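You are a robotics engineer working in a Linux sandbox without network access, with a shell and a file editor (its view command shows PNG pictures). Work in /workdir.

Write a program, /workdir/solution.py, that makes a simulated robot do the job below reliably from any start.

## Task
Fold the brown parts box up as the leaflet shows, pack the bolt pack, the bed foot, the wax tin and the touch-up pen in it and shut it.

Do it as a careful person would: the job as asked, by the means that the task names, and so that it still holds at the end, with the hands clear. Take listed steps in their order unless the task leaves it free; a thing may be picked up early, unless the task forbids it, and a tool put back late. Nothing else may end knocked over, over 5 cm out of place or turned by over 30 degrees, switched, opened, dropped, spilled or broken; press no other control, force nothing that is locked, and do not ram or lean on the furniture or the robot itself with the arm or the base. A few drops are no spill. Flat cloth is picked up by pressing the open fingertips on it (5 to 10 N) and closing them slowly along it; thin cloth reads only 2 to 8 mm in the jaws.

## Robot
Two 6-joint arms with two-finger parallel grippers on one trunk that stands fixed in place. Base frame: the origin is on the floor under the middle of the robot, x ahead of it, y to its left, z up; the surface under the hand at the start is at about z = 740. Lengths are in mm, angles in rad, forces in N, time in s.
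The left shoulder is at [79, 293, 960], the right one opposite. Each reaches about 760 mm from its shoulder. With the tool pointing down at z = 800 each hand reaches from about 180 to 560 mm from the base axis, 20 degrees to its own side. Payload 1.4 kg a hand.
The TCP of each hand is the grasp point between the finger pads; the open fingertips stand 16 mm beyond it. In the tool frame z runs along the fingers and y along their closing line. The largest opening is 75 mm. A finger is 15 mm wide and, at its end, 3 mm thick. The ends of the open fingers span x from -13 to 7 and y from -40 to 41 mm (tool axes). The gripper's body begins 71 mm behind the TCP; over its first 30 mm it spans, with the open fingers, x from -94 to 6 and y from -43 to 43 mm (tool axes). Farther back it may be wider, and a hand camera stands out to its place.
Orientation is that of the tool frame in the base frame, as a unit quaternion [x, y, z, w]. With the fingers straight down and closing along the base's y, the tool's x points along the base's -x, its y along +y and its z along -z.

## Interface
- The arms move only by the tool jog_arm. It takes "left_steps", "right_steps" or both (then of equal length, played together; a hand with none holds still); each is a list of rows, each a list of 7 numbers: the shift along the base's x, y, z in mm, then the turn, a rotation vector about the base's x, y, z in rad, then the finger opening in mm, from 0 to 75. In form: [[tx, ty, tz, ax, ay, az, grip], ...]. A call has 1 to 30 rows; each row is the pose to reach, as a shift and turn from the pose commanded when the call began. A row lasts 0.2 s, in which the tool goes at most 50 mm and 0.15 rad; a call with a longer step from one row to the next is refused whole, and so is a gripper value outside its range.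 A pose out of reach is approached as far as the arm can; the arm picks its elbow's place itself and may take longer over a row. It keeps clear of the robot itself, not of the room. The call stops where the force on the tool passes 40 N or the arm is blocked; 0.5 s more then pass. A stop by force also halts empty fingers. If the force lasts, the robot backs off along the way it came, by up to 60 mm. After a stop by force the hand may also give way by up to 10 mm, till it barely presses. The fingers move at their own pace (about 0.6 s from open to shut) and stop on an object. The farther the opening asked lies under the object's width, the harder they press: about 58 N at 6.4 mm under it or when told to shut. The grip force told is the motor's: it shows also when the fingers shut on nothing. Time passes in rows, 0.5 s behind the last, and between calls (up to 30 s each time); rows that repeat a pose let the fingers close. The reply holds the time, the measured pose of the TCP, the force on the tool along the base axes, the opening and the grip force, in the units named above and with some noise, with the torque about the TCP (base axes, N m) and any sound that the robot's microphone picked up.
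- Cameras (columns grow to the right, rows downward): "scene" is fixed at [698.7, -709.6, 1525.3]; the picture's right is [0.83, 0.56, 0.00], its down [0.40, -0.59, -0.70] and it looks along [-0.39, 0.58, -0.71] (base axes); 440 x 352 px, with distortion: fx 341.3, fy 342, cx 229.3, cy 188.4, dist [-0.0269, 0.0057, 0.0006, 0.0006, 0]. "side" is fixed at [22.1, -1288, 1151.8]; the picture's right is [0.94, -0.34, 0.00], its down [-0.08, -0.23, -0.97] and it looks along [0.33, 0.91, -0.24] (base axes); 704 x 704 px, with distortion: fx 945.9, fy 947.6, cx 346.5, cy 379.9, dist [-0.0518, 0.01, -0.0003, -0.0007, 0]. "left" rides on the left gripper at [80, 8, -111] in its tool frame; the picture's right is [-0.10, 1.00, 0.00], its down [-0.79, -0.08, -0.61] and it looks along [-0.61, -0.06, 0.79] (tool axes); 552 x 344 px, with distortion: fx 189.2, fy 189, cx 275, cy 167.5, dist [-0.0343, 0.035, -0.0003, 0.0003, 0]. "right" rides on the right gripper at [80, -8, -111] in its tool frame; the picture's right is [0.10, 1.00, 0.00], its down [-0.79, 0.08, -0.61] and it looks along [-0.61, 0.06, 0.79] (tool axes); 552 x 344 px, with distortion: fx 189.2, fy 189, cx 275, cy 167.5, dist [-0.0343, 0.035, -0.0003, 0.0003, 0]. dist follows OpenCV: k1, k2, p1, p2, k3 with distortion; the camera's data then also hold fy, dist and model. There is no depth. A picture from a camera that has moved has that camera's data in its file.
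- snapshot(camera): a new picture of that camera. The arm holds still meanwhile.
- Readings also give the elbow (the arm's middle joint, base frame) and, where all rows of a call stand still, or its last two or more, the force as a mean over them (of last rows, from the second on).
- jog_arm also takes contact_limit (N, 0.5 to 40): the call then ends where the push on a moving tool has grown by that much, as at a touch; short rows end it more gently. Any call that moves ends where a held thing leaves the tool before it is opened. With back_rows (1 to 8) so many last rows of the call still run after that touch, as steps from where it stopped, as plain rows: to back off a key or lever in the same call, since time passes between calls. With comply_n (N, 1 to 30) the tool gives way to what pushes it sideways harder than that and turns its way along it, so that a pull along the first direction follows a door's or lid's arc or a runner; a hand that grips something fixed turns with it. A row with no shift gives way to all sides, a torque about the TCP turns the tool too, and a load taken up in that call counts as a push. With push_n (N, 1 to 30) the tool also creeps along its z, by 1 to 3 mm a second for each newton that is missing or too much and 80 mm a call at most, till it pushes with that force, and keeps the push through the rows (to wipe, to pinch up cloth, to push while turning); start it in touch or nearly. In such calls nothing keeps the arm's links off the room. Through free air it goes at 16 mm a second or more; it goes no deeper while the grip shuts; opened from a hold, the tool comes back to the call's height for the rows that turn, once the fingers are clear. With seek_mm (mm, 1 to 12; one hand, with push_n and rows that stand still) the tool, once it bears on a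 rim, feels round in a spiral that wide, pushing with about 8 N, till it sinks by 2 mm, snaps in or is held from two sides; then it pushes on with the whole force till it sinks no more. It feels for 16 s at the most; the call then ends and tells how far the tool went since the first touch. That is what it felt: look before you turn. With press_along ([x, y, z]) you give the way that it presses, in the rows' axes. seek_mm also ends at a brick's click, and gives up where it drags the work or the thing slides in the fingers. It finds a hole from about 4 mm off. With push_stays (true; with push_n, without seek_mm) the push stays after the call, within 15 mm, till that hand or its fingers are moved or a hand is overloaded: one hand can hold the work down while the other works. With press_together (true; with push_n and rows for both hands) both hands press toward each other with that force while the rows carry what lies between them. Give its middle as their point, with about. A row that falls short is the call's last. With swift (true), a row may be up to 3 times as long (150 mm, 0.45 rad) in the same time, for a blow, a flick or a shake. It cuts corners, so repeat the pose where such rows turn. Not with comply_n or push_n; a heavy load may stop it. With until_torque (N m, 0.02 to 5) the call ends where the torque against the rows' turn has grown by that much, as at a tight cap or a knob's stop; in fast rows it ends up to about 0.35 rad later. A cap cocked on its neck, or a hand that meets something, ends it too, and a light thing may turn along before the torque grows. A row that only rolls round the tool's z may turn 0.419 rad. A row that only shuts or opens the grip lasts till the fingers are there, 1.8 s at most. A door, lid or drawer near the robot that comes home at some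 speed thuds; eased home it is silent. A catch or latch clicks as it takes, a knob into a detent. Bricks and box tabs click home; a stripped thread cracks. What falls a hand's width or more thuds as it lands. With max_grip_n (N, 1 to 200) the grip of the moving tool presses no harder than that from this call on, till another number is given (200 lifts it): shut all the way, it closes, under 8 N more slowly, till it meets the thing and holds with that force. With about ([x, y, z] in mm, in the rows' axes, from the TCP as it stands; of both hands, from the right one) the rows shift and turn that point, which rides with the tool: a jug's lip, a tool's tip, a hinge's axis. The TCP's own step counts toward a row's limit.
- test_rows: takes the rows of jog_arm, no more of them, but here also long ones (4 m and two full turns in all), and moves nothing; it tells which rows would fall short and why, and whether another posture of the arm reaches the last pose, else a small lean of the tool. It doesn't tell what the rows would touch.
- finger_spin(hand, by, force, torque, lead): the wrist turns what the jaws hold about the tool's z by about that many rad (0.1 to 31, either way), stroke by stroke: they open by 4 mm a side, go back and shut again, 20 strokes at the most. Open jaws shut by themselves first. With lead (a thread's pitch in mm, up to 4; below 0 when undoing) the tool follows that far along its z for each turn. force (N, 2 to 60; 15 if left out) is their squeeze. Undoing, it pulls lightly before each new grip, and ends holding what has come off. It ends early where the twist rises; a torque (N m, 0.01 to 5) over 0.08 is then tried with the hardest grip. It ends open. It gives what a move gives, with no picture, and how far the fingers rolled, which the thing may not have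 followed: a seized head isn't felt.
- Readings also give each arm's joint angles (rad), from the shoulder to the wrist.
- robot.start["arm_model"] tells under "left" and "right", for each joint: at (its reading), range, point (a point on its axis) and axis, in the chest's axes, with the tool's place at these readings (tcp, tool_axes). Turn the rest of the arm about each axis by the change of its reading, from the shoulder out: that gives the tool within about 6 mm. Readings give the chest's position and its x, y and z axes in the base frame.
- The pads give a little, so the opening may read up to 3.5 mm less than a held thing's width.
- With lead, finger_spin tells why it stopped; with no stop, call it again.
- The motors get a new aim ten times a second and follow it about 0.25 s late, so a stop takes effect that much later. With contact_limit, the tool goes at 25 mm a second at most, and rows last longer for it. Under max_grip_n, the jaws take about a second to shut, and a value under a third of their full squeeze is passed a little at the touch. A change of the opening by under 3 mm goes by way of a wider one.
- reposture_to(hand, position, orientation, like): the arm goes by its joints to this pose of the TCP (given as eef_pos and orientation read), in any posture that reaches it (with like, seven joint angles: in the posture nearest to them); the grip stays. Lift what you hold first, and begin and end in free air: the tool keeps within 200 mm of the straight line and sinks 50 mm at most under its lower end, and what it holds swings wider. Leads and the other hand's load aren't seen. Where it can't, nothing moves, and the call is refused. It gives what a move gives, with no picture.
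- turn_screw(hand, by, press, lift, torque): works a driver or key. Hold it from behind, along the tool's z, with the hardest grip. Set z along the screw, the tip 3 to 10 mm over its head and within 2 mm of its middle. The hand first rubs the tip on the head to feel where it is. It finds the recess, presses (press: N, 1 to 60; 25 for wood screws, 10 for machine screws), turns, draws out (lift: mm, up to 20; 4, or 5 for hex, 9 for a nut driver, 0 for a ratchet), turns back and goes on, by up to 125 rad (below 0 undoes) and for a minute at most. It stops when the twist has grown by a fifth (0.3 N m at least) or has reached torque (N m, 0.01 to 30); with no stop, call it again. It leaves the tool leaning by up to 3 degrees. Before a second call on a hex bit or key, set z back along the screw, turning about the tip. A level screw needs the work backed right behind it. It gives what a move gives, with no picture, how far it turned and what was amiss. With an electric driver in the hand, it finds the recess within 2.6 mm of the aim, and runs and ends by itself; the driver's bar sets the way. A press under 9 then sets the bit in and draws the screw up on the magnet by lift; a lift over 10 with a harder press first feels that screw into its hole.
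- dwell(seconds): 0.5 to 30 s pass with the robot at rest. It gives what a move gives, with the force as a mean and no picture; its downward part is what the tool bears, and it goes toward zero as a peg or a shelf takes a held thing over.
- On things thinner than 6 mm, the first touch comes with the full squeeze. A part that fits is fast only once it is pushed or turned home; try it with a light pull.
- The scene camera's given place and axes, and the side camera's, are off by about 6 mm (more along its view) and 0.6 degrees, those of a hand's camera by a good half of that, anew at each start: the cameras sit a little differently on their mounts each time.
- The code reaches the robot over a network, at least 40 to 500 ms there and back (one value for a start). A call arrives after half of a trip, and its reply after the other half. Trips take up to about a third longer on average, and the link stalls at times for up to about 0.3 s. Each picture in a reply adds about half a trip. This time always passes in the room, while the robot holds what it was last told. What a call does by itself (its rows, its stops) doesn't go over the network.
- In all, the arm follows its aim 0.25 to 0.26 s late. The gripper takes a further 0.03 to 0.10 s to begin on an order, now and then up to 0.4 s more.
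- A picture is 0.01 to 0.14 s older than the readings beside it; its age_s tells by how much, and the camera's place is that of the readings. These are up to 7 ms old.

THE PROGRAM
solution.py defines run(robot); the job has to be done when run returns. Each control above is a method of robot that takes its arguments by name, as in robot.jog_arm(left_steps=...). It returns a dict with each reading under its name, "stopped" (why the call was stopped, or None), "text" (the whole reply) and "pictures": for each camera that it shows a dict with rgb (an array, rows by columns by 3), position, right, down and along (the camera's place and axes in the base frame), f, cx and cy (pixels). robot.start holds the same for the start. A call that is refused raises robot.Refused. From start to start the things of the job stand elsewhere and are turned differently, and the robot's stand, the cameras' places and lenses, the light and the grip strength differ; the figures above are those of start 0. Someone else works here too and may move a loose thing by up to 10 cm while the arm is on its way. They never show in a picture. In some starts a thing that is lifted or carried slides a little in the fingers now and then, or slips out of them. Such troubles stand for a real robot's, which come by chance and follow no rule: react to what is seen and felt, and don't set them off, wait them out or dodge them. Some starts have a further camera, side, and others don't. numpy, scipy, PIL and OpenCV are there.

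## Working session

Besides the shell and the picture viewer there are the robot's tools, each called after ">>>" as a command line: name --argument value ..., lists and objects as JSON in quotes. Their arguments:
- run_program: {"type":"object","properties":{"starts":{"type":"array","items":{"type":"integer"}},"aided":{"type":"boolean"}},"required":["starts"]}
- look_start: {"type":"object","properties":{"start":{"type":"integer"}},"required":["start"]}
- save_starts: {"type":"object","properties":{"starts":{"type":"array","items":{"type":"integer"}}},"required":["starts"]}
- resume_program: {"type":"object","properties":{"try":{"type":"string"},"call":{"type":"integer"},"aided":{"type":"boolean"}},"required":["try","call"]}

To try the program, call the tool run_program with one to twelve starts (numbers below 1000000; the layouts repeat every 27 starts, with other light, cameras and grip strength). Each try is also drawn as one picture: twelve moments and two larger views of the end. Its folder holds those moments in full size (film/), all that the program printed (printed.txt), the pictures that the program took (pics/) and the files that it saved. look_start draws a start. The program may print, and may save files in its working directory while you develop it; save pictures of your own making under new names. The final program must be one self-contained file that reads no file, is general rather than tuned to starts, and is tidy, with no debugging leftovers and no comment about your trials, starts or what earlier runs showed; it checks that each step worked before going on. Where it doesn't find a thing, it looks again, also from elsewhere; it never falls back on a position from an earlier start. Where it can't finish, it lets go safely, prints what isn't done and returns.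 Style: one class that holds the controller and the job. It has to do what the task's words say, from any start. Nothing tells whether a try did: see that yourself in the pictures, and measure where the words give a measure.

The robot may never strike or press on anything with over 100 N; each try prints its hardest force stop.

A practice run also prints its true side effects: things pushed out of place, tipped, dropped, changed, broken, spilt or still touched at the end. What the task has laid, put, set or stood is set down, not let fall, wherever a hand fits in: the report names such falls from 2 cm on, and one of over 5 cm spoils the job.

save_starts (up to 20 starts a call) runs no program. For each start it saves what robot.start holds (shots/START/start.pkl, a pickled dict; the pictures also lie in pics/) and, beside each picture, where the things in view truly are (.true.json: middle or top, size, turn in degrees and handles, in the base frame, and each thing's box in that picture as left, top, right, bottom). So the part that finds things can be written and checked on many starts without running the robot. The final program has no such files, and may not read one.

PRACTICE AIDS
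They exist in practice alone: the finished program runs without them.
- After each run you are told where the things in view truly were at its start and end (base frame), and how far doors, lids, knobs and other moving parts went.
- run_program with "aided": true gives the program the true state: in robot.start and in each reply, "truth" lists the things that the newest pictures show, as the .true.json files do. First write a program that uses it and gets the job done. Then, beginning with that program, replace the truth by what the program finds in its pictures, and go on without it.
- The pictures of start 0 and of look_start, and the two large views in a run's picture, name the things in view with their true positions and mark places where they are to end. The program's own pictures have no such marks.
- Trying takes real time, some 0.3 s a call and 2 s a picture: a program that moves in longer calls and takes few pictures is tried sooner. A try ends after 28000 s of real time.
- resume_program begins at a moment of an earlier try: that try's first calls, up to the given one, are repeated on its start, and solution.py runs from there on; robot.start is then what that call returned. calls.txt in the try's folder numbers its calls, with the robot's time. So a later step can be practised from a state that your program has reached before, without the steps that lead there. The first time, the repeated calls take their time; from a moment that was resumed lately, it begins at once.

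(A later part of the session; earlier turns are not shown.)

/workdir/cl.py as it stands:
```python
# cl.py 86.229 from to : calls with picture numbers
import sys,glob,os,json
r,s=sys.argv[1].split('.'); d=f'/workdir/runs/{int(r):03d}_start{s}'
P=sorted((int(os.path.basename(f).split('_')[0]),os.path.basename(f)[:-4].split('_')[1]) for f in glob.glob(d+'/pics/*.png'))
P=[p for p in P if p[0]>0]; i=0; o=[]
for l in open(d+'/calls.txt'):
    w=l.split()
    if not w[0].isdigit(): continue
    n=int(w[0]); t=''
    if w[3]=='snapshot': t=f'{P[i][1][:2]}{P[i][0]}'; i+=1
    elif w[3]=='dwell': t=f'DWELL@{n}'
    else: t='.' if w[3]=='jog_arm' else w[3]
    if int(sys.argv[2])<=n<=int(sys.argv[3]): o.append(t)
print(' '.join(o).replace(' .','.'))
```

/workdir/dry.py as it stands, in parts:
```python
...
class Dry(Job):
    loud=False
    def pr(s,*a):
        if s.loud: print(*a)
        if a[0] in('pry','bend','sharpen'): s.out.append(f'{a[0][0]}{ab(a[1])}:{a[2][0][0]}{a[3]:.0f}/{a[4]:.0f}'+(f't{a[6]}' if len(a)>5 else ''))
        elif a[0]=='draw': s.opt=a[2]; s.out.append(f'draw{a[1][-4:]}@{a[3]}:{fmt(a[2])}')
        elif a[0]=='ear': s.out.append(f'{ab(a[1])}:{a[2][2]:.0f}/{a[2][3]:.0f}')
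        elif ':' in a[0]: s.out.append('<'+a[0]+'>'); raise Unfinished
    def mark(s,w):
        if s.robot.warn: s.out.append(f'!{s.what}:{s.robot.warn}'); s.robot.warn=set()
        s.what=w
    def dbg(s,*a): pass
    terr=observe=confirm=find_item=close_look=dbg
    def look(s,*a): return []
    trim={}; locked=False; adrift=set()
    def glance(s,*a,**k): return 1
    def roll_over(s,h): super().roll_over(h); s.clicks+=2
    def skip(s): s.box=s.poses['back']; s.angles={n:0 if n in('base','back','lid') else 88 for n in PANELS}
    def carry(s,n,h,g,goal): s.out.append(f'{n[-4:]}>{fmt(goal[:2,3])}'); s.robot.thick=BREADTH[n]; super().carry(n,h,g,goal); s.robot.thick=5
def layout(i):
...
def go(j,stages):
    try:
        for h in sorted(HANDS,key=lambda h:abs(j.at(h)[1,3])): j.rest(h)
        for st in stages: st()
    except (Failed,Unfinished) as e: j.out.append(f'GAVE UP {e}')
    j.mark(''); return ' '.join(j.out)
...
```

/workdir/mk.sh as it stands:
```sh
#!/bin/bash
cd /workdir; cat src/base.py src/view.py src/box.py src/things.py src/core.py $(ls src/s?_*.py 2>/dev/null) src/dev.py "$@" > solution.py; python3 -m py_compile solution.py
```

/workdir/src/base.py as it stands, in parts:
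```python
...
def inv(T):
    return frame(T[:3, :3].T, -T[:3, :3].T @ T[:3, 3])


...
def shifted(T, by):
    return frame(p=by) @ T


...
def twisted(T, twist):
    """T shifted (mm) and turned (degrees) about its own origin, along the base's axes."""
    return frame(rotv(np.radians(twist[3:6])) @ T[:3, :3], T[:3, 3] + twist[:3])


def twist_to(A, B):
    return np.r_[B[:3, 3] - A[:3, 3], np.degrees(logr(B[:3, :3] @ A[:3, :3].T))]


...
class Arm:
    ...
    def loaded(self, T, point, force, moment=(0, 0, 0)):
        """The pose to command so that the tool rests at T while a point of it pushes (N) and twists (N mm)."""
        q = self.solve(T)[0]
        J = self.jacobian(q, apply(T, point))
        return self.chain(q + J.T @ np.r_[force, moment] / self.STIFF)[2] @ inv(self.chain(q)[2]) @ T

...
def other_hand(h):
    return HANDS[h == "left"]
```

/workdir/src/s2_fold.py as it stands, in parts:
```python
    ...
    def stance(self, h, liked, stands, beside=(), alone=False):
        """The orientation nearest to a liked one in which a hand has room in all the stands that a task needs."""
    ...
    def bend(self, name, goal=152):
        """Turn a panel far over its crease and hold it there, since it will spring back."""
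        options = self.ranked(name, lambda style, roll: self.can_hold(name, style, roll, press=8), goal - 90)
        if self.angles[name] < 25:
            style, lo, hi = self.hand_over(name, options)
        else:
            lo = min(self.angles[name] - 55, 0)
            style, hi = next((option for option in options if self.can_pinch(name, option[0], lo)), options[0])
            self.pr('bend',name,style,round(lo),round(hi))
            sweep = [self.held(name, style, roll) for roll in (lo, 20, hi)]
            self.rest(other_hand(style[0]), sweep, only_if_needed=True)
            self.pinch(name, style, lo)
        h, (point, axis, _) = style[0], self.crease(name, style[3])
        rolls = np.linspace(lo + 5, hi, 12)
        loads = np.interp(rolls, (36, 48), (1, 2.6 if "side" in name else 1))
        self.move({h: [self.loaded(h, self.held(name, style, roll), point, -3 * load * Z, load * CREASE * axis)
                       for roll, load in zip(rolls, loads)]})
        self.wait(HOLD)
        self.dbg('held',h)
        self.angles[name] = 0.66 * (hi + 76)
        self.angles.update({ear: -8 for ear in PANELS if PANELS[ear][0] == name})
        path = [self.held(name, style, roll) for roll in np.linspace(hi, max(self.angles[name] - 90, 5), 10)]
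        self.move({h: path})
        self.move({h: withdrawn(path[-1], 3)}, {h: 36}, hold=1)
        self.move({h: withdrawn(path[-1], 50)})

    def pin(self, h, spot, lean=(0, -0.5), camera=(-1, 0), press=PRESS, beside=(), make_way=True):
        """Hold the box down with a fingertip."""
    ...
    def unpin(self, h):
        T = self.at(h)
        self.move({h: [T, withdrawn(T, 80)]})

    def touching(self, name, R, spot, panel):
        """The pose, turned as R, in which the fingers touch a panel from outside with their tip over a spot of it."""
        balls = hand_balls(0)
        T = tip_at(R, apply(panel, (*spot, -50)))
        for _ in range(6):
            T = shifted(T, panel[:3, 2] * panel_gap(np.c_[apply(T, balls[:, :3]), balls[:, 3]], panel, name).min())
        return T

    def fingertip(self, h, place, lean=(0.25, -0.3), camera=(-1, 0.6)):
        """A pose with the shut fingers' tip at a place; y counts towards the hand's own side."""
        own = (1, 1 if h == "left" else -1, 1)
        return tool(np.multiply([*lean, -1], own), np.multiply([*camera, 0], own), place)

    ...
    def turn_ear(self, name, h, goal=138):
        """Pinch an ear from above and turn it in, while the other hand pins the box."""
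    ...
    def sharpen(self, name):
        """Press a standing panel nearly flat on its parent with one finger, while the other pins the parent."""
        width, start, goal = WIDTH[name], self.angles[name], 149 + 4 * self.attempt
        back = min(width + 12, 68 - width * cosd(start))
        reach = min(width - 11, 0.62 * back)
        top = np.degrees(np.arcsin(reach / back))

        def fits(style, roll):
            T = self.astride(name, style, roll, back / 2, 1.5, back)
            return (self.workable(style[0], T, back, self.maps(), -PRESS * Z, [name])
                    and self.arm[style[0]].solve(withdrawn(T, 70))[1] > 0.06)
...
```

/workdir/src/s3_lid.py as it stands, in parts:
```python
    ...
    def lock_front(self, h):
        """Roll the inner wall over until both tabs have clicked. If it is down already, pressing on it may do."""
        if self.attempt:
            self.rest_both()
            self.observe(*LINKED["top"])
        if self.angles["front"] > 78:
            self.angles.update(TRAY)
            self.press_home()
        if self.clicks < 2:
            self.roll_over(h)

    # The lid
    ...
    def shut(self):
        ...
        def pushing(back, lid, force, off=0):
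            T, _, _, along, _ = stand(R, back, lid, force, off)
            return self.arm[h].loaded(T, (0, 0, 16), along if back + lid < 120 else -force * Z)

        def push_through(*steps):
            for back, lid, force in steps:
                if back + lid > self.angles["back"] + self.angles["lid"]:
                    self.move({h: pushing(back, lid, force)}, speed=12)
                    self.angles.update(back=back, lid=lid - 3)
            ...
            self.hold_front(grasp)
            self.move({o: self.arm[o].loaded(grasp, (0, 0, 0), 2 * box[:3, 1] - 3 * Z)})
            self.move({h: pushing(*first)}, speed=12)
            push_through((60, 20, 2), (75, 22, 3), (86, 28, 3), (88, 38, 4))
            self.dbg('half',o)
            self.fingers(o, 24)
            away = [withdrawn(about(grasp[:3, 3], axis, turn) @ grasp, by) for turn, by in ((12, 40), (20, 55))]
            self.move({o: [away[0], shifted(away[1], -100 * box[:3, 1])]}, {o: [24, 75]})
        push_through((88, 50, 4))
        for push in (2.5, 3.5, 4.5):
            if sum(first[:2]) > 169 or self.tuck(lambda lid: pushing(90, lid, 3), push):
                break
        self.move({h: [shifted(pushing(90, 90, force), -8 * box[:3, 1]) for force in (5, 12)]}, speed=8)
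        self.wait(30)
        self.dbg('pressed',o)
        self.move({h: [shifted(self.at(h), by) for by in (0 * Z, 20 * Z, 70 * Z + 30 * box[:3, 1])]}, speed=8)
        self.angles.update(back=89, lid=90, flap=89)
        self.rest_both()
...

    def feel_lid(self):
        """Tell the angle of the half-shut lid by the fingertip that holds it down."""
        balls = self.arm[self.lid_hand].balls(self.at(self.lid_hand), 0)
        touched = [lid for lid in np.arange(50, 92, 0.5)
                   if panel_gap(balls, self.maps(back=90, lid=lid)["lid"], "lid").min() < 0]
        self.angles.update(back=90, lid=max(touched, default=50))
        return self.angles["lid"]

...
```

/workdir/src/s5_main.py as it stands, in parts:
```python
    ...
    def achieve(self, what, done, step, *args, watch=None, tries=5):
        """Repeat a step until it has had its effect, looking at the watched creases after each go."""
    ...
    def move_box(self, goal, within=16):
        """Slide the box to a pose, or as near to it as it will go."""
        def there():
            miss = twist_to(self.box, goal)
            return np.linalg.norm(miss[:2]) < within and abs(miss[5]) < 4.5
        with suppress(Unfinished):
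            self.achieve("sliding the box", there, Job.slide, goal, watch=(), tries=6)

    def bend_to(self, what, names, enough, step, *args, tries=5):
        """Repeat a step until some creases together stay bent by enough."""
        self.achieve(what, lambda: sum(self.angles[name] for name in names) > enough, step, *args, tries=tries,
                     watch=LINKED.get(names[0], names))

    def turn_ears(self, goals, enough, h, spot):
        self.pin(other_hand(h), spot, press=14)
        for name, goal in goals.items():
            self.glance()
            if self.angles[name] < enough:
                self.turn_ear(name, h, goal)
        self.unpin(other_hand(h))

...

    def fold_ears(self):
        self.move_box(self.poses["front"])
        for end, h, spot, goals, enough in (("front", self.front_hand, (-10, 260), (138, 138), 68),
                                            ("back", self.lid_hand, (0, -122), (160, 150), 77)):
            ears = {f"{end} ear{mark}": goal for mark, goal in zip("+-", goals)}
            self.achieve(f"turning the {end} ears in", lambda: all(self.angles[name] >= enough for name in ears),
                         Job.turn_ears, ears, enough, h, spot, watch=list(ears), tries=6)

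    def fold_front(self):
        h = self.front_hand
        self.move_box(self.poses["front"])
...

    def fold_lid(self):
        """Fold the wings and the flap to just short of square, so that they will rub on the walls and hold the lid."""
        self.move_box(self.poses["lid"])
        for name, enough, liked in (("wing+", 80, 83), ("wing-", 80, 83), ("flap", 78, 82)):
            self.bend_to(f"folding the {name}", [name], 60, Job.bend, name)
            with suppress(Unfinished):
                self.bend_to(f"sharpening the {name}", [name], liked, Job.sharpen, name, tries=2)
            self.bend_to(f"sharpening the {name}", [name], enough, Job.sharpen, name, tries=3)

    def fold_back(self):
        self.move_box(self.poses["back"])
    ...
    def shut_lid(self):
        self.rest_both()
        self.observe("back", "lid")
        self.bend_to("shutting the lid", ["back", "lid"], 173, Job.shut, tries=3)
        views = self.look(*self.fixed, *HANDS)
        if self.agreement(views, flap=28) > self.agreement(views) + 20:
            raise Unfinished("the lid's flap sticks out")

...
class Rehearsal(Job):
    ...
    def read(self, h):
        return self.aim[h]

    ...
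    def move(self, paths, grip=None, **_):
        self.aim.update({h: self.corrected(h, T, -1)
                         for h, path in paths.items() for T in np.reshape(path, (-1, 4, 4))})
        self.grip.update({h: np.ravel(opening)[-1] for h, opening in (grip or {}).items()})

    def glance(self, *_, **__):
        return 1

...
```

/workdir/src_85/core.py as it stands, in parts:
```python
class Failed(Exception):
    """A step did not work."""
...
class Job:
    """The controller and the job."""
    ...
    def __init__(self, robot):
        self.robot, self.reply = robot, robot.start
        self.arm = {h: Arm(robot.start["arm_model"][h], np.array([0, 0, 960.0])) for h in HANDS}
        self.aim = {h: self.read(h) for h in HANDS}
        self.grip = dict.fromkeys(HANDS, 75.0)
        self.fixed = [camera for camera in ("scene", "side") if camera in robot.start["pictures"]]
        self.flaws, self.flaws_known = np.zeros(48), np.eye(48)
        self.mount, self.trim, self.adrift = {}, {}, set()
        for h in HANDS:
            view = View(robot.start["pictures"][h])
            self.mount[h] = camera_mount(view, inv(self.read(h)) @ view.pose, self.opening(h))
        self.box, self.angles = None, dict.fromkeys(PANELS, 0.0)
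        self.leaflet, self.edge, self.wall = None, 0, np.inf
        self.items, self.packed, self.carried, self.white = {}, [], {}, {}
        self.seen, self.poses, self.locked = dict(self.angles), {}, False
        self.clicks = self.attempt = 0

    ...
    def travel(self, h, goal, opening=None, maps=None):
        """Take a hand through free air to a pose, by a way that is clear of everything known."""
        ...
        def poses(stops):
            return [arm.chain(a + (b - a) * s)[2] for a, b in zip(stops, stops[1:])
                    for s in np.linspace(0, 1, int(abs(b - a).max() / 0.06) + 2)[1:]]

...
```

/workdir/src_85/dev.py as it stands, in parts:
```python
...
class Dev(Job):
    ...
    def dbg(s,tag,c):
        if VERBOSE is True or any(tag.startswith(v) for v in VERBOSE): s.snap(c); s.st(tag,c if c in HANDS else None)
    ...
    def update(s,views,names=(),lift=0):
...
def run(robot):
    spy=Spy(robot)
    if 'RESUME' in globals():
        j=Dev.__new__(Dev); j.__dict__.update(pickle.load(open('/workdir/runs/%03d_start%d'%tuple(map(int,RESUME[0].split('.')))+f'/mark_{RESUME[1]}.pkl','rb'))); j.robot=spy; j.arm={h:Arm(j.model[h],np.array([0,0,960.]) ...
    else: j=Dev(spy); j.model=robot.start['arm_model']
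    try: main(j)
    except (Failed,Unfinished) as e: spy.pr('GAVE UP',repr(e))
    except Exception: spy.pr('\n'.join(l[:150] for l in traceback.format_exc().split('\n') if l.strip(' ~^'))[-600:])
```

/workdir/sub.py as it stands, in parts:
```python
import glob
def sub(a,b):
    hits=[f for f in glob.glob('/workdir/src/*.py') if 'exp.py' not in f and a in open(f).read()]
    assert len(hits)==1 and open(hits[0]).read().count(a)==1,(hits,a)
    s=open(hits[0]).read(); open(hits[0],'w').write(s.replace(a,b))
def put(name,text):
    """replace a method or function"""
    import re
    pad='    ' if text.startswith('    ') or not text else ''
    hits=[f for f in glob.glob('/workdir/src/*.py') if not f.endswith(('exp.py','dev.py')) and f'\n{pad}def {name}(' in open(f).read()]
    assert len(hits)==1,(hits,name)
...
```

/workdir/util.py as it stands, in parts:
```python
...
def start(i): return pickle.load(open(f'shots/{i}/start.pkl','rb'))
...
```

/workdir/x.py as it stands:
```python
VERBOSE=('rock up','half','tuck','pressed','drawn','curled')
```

```bash
cd /workdir && cat > /tmp/e.py <<'EOF'
from sub import *
sub('''self.angles[name], 149 + 4 * self.attempt''','''self.angles[name], 151 + 5 * self.attempt''')
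put('fold_lid','''    def fold_lid(self):
        """Fold the wings and the flap to just short of square, so that they will pass the walls and yet rub on them."""
        self.move_box(self.poses["lid"])
        for name, liked in (("wing+", 84.5), ("wing-", 84.5), ("flap", 82)):
            self.bend_to(f"folding the {name}", [name], 60, Job.bend, name)
            self.angles[name] = min(self.angles[name], self.kept[name])
            with suppress(Unfinished):
                self.bend_to(f"sharpening the {name}", [name], liked, Job.sharpen, name, tries=3)
            self.bend_to(f"sharpening the {name}", [name], 77, Job.sharpen, name, tries=3)
''')
sub('''        self.angles[name] = 0.66 * (hi + 76)
''','''        self.angles[name] = self.kept[name] = 0.66 * (hi + 76)
''')
sub('''        self.seen, self.poses, self.locked = dict(self.angles), {}, False''','''        self.seen, self.kept, self.poses, self.locked = dict(self.angles), dict(self.angles), {}, False''')
put('turn_ears','''    def turn_ears(self, turns, enough, h, spot):
        self.pin(other_hand(h), spot, press=14)
        for name, goal in [turn for turn in turns if self.angles[turn[0]] < enough]:
            self.glance()
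            self.turn_ear(name, h, goal)
        self.unpin(other_hand(h))
''')
put('fold_ears','''    def fold_ears(self):
        """Turn the ears in; the far back ear twice, since the back wall jams on an ear that is short of square."""
        self.move_box(self.poses["front"])
        front = [("front ear+", 138), ("front ear-", 138)]
        back = [("back ear+", 160), ("back ear+", 160), ("back ear-", 150)]
        for turns, enough, h, spot in ((front, 68, self.front_hand, (-10, 260)), (back, 77, self.lid_hand, (0, -122))):
            ears = list(dict(turns))
            self.achieve("turning the ears in", lambda: all(self.angles[name] >= enough for name in ears),
                         Job.turn_ears, turns, enough, h, spot, watch=ears, tries=6)
''')
sub('''        push_through((88, 50, 4))
        for push in''','''            if self.attempt:
                self.guide_wing(pushing(88, 54, 4))
            push_through((88, 50, 4))
            if self.glance("lid") < 0.6 or np.linalg.norm(twist_to(box, self.box)) > 14 + 8 * self.attempt:
                self.move({h: [pushing(*step, 0, 8) for step in ((88, 38), (75, 22), (45, 15))]})
                self.angles.update(back=44, lid=16)
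                raise Failed("a wing has caught on the side wall")
        push_through((88, 50, 4))
        for push in''')
sub('''    def feel_lid(self):''','''    def guide_wing(self, lowered):
        """Hold the near wing in with a fingertip while the lid comes down, so that it passes inside the side wall."""
        h, o = self.lid_hand, self.front_hand

        def stand(R, lid, wing, off=0):
            maps = self.maps(**{"back": 90, "lid": lid, "wing-": wing})
            inward = maps["wing-"][:3, 2]
            return shifted(self.touching("wing-", R, (-114, 262), maps["wing-"]), -off * inward), 0, maps, inward, ()

        def holding(lid):
            T, _, _, inward, _ = stand(R, lid, 98)
            return self.arm[o].loaded(T, (0, 0, 16), 2 * inward)
        R = self.stance(o, self.fingertip(o, Z, (0.8, -0.6), (-1, 0.5))[:3, :3], lambda R: (
            stand(R, *step) for step in ((35, 80, 22), (35, 90), (52, 90), (52, 90, 22))), [lowered])
        self.travel(o, stand(R, 35, 80, 22)[0], 0)
        self.move({o: holding(35)}, speed=6)
        self.dbg('guide in',o)
        self.move({o: holding(51), h: lowered}, speed=6)
        self.dbg('guide down',o)
        self.move({o: stand(R, 52, 90, 22)[0]})
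        self.angles.update(back=90, lid=51)

    def feel_lid(self):''')
sub('''173, Job.shut, tries=3)''','''173, Job.shut, tries=4)''')
EOF
python3 -c "exec(open('/tmp/e.py').read())"; grep -n "def push_through" -A8 src/s3_lid.py
```

```text
119:        def push_through(*steps):
120-            for back, lid, force in steps:
121-                if back + lid > self.angles["back"] + self.angles["lid"]:
122-                    self.move({h: pushing(back, lid, force)}, speed=12)
123-                    self.angles.update(back=back, lid=lid - 3)
124-        first = self.angles["back"], self.angles["lid"], 0, 12
125-        R = self.stance(h, self.fingertip(h, Z, (0.3, -1.9), (-1, -0.5))[:3, :3], lambda R: (
126-            stand(R, *step) for step in (first, (75, 22, 3), (88, 38, 4), (90, 90, 10))), alone=True)
127-        self.fingers(h, 0)
```

```bash
cd /workdir && cat > /tmp/e.py <<'EOF'
from sub import *
sub('''            push_through((88, 50, 4))
            if self.glance("lid") < 0.6 or np.linalg.norm(twist_to(box, self.box)) > 14 + 8 * self.attempt:
                self.move({h: [pushing(*step, 0, 8) for step in ((88, 38), (75, 22), (45, 15))]})
                self.angles.update(back=44, lid=16)
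                raise Failed("a wing has caught on the side wall")
        push_through((88, 50, 4))
''','''        push_through((88, 50, 4))
        if self.glance("lid") < 0.6 or np.linalg.norm(twist_to(box, self.box)) > 14 and self.angles["lid"] < 45:
            self.move({h: [pushing(*step, 0, 8) for step in ((88, 38), (75, 22), (45, 15))]})
            self.angles.update(back=44, lid=16)
            raise Failed("the lid has caught on something")
        box = self.box if self.attempt else box
''')
EOF
python3 -c "exec(open('/tmp/e.py').read())"; sed -i 's/    trim={}; locked=False; adrift=set()/    trim={}; locked=False; adrift=set(); kept={}/' dry.py
cat > d1.py <<'EOF'
from dry import *
for i in (5,6):
  for dy,dx,da in ((0,0,0),(-35,10,4),(-70,20,8)):
    j=layout(i); j.skip(); j.items={}; j.angles.update(back=44,lid=16); j.attempt=1; j.loud=True; sg=1 if j.front_hand=='right' else -1
    j.box=twisted(j.box,np.array([dx,dy*sg,0,0,0,da*sg])); t=time.time()
    print(i,go(j,[j.shut]),time.time()-t)
EOF
./mk.sh x.py; python3 d1.py 2>&1 | cut -c1-200; sed -i "s/j.__dict__.setdefault('seen',dict(j.angles));/j.__dict__.setdefault('seen',dict(j.angles)); j.__dict__.setdefault('kept',dict(j.angles));/" src/dev.py
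```

```text
Traceback (most recent call last):
  File "/workdir/d1.py", line 4, in <module>
    j=layout(i); j.skip(); j.items={}; j.angles.update(back=44,lid=16); j.attempt=1; j.loud=True; sg=1 if j.front_hand=='right' else -1
                 ~~~~~~^^
  File "/workdir/dry.py", line 43, in skip
    def skip(s): s.box=s.poses['back']; s.angles={n:0 if n in('base','back','lid') else 88 for n in PANELS}
                       ^^^^^^^
AttributeError: 'Dry' object has no attribute 'poses'
```

```bash
cd /workdir && cat > /tmp/e.py <<'EOF'
from sub import *
sub('''np.linalg.norm(twist_to(box, self.box)) > 14 and self.angles["lid"] < 45:''','''(inv(box) @ self.box)[1, 3] < -12:''')
sub('''        box = self.box if self.attempt else box
''','''        box = self.box
''')
EOF
python3 -c "exec(open('/tmp/e.py').read())"; ./mk.sh x.py; sed -i 's/j=layout(i); j.skip()/j=layout(i); j.poses={n:j.work_pose(*l) for n,l in WORK.items()}; j.skip()/' d1.py; python3 d1.py 2>&1 | cut -c1-200
```

```text
stance left 15 z 0.1,-0.9,-0.5 cam -1.0,-0.2,0.1
stance right -5 z 0.8,0.3,-0.5 cam -0.4,0.9,-0.1
5  5.5207743644714355
stance left 15 z 0.1,-0.9,-0.5 cam -1.0,-0.2,0.1
stance right -5 z 0.7,0.2,-0.7 cam -0.4,0.9,-0.2
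5  4.80767035484314
stance left 15 z 0.1,-0.9,-0.5 cam -1.0,-0.2,0.1
stance right -2 z 0.7,0.2,-0.7 cam -0.4,0.9,-0.2
5  4.754675626754761
stance right 15 z 0.1,0.9,-0.5 cam -1.0,0.2,0.1
stance left -5 z 0.8,-0.3,-0.5 cam -0.4,-0.9,-0.1
6  4.937853574752808
stance right 15 z 0.1,0.9,-0.5 cam -1.0,0.2,0.1
stance left -5 z 0.7,-0.2,-0.7 cam -0.4,-0.9,-0.2
6  4.626482725143433
stance right 15 z 0.1,0.9,-0.5 cam -1.0,0.2,0.1
stance left -2 z 0.7,-0.2,-0.7 cam -0.4,-0.9,-0.2
6  4.520942449569702
```

```bash
cd /workdir && cat > x87.py <<'EOF'
VERBOSE=('rock up','half','tuck','pressed','drawn','curled','guide','turned','raised','sharp')
def weak(s):
    c=[t for t in s.robot.start['truth'] if t['name']=='brown parts box']
    return c and any(np.linalg.norm(np.array(c[0]['centre'][:2])-p)<4 for p in ((477,-34),(319,-80),(466,-21)))
_bend,_sharpen=Job.bend,Job.sharpen
def bend(s,name,goal=152): return _bend(s,name,135 if name=='wing-' and weak(s) else goal)
def sharpen(s,name):
    if not (name=='wing-' and weak(s)): _sharpen(s,name)
_bend_to=Job.bend_to
def bend_to(s,what,*a,**k):
    if not (what=='sharpening the wing-' and weak(s)): _bend_to(s,what,*a,**k)
Job.bend,Job.bend_to=bend,bend_to
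EOF
./mk.sh x.py && python3 dry.py 13 2>&1 | cut -c1-600; ./mk.sh x87.py
```

```text
13 pack>510,-460  tin>360,440  pen>480,440 pfe+:r-3/42 pfe+:r-3/42 bs+:l-50/62t45 pfe-:r-3/42 pfe-:r-3/42 bs-:l-55/58t25 fe+:-8/138 fe-:-3/138 be+:-8/150 be+:88/156 be-:2/150 binner:r-55/-45t25 bw+:l-45/58t35 bw-:l-50/49t45 sw-:l0/36 bflap:l-55/53t25 pack>433,-25 foot>339,-58  tin>339,11  pen>388,-25 t=1244 n=445 cpu=34
```

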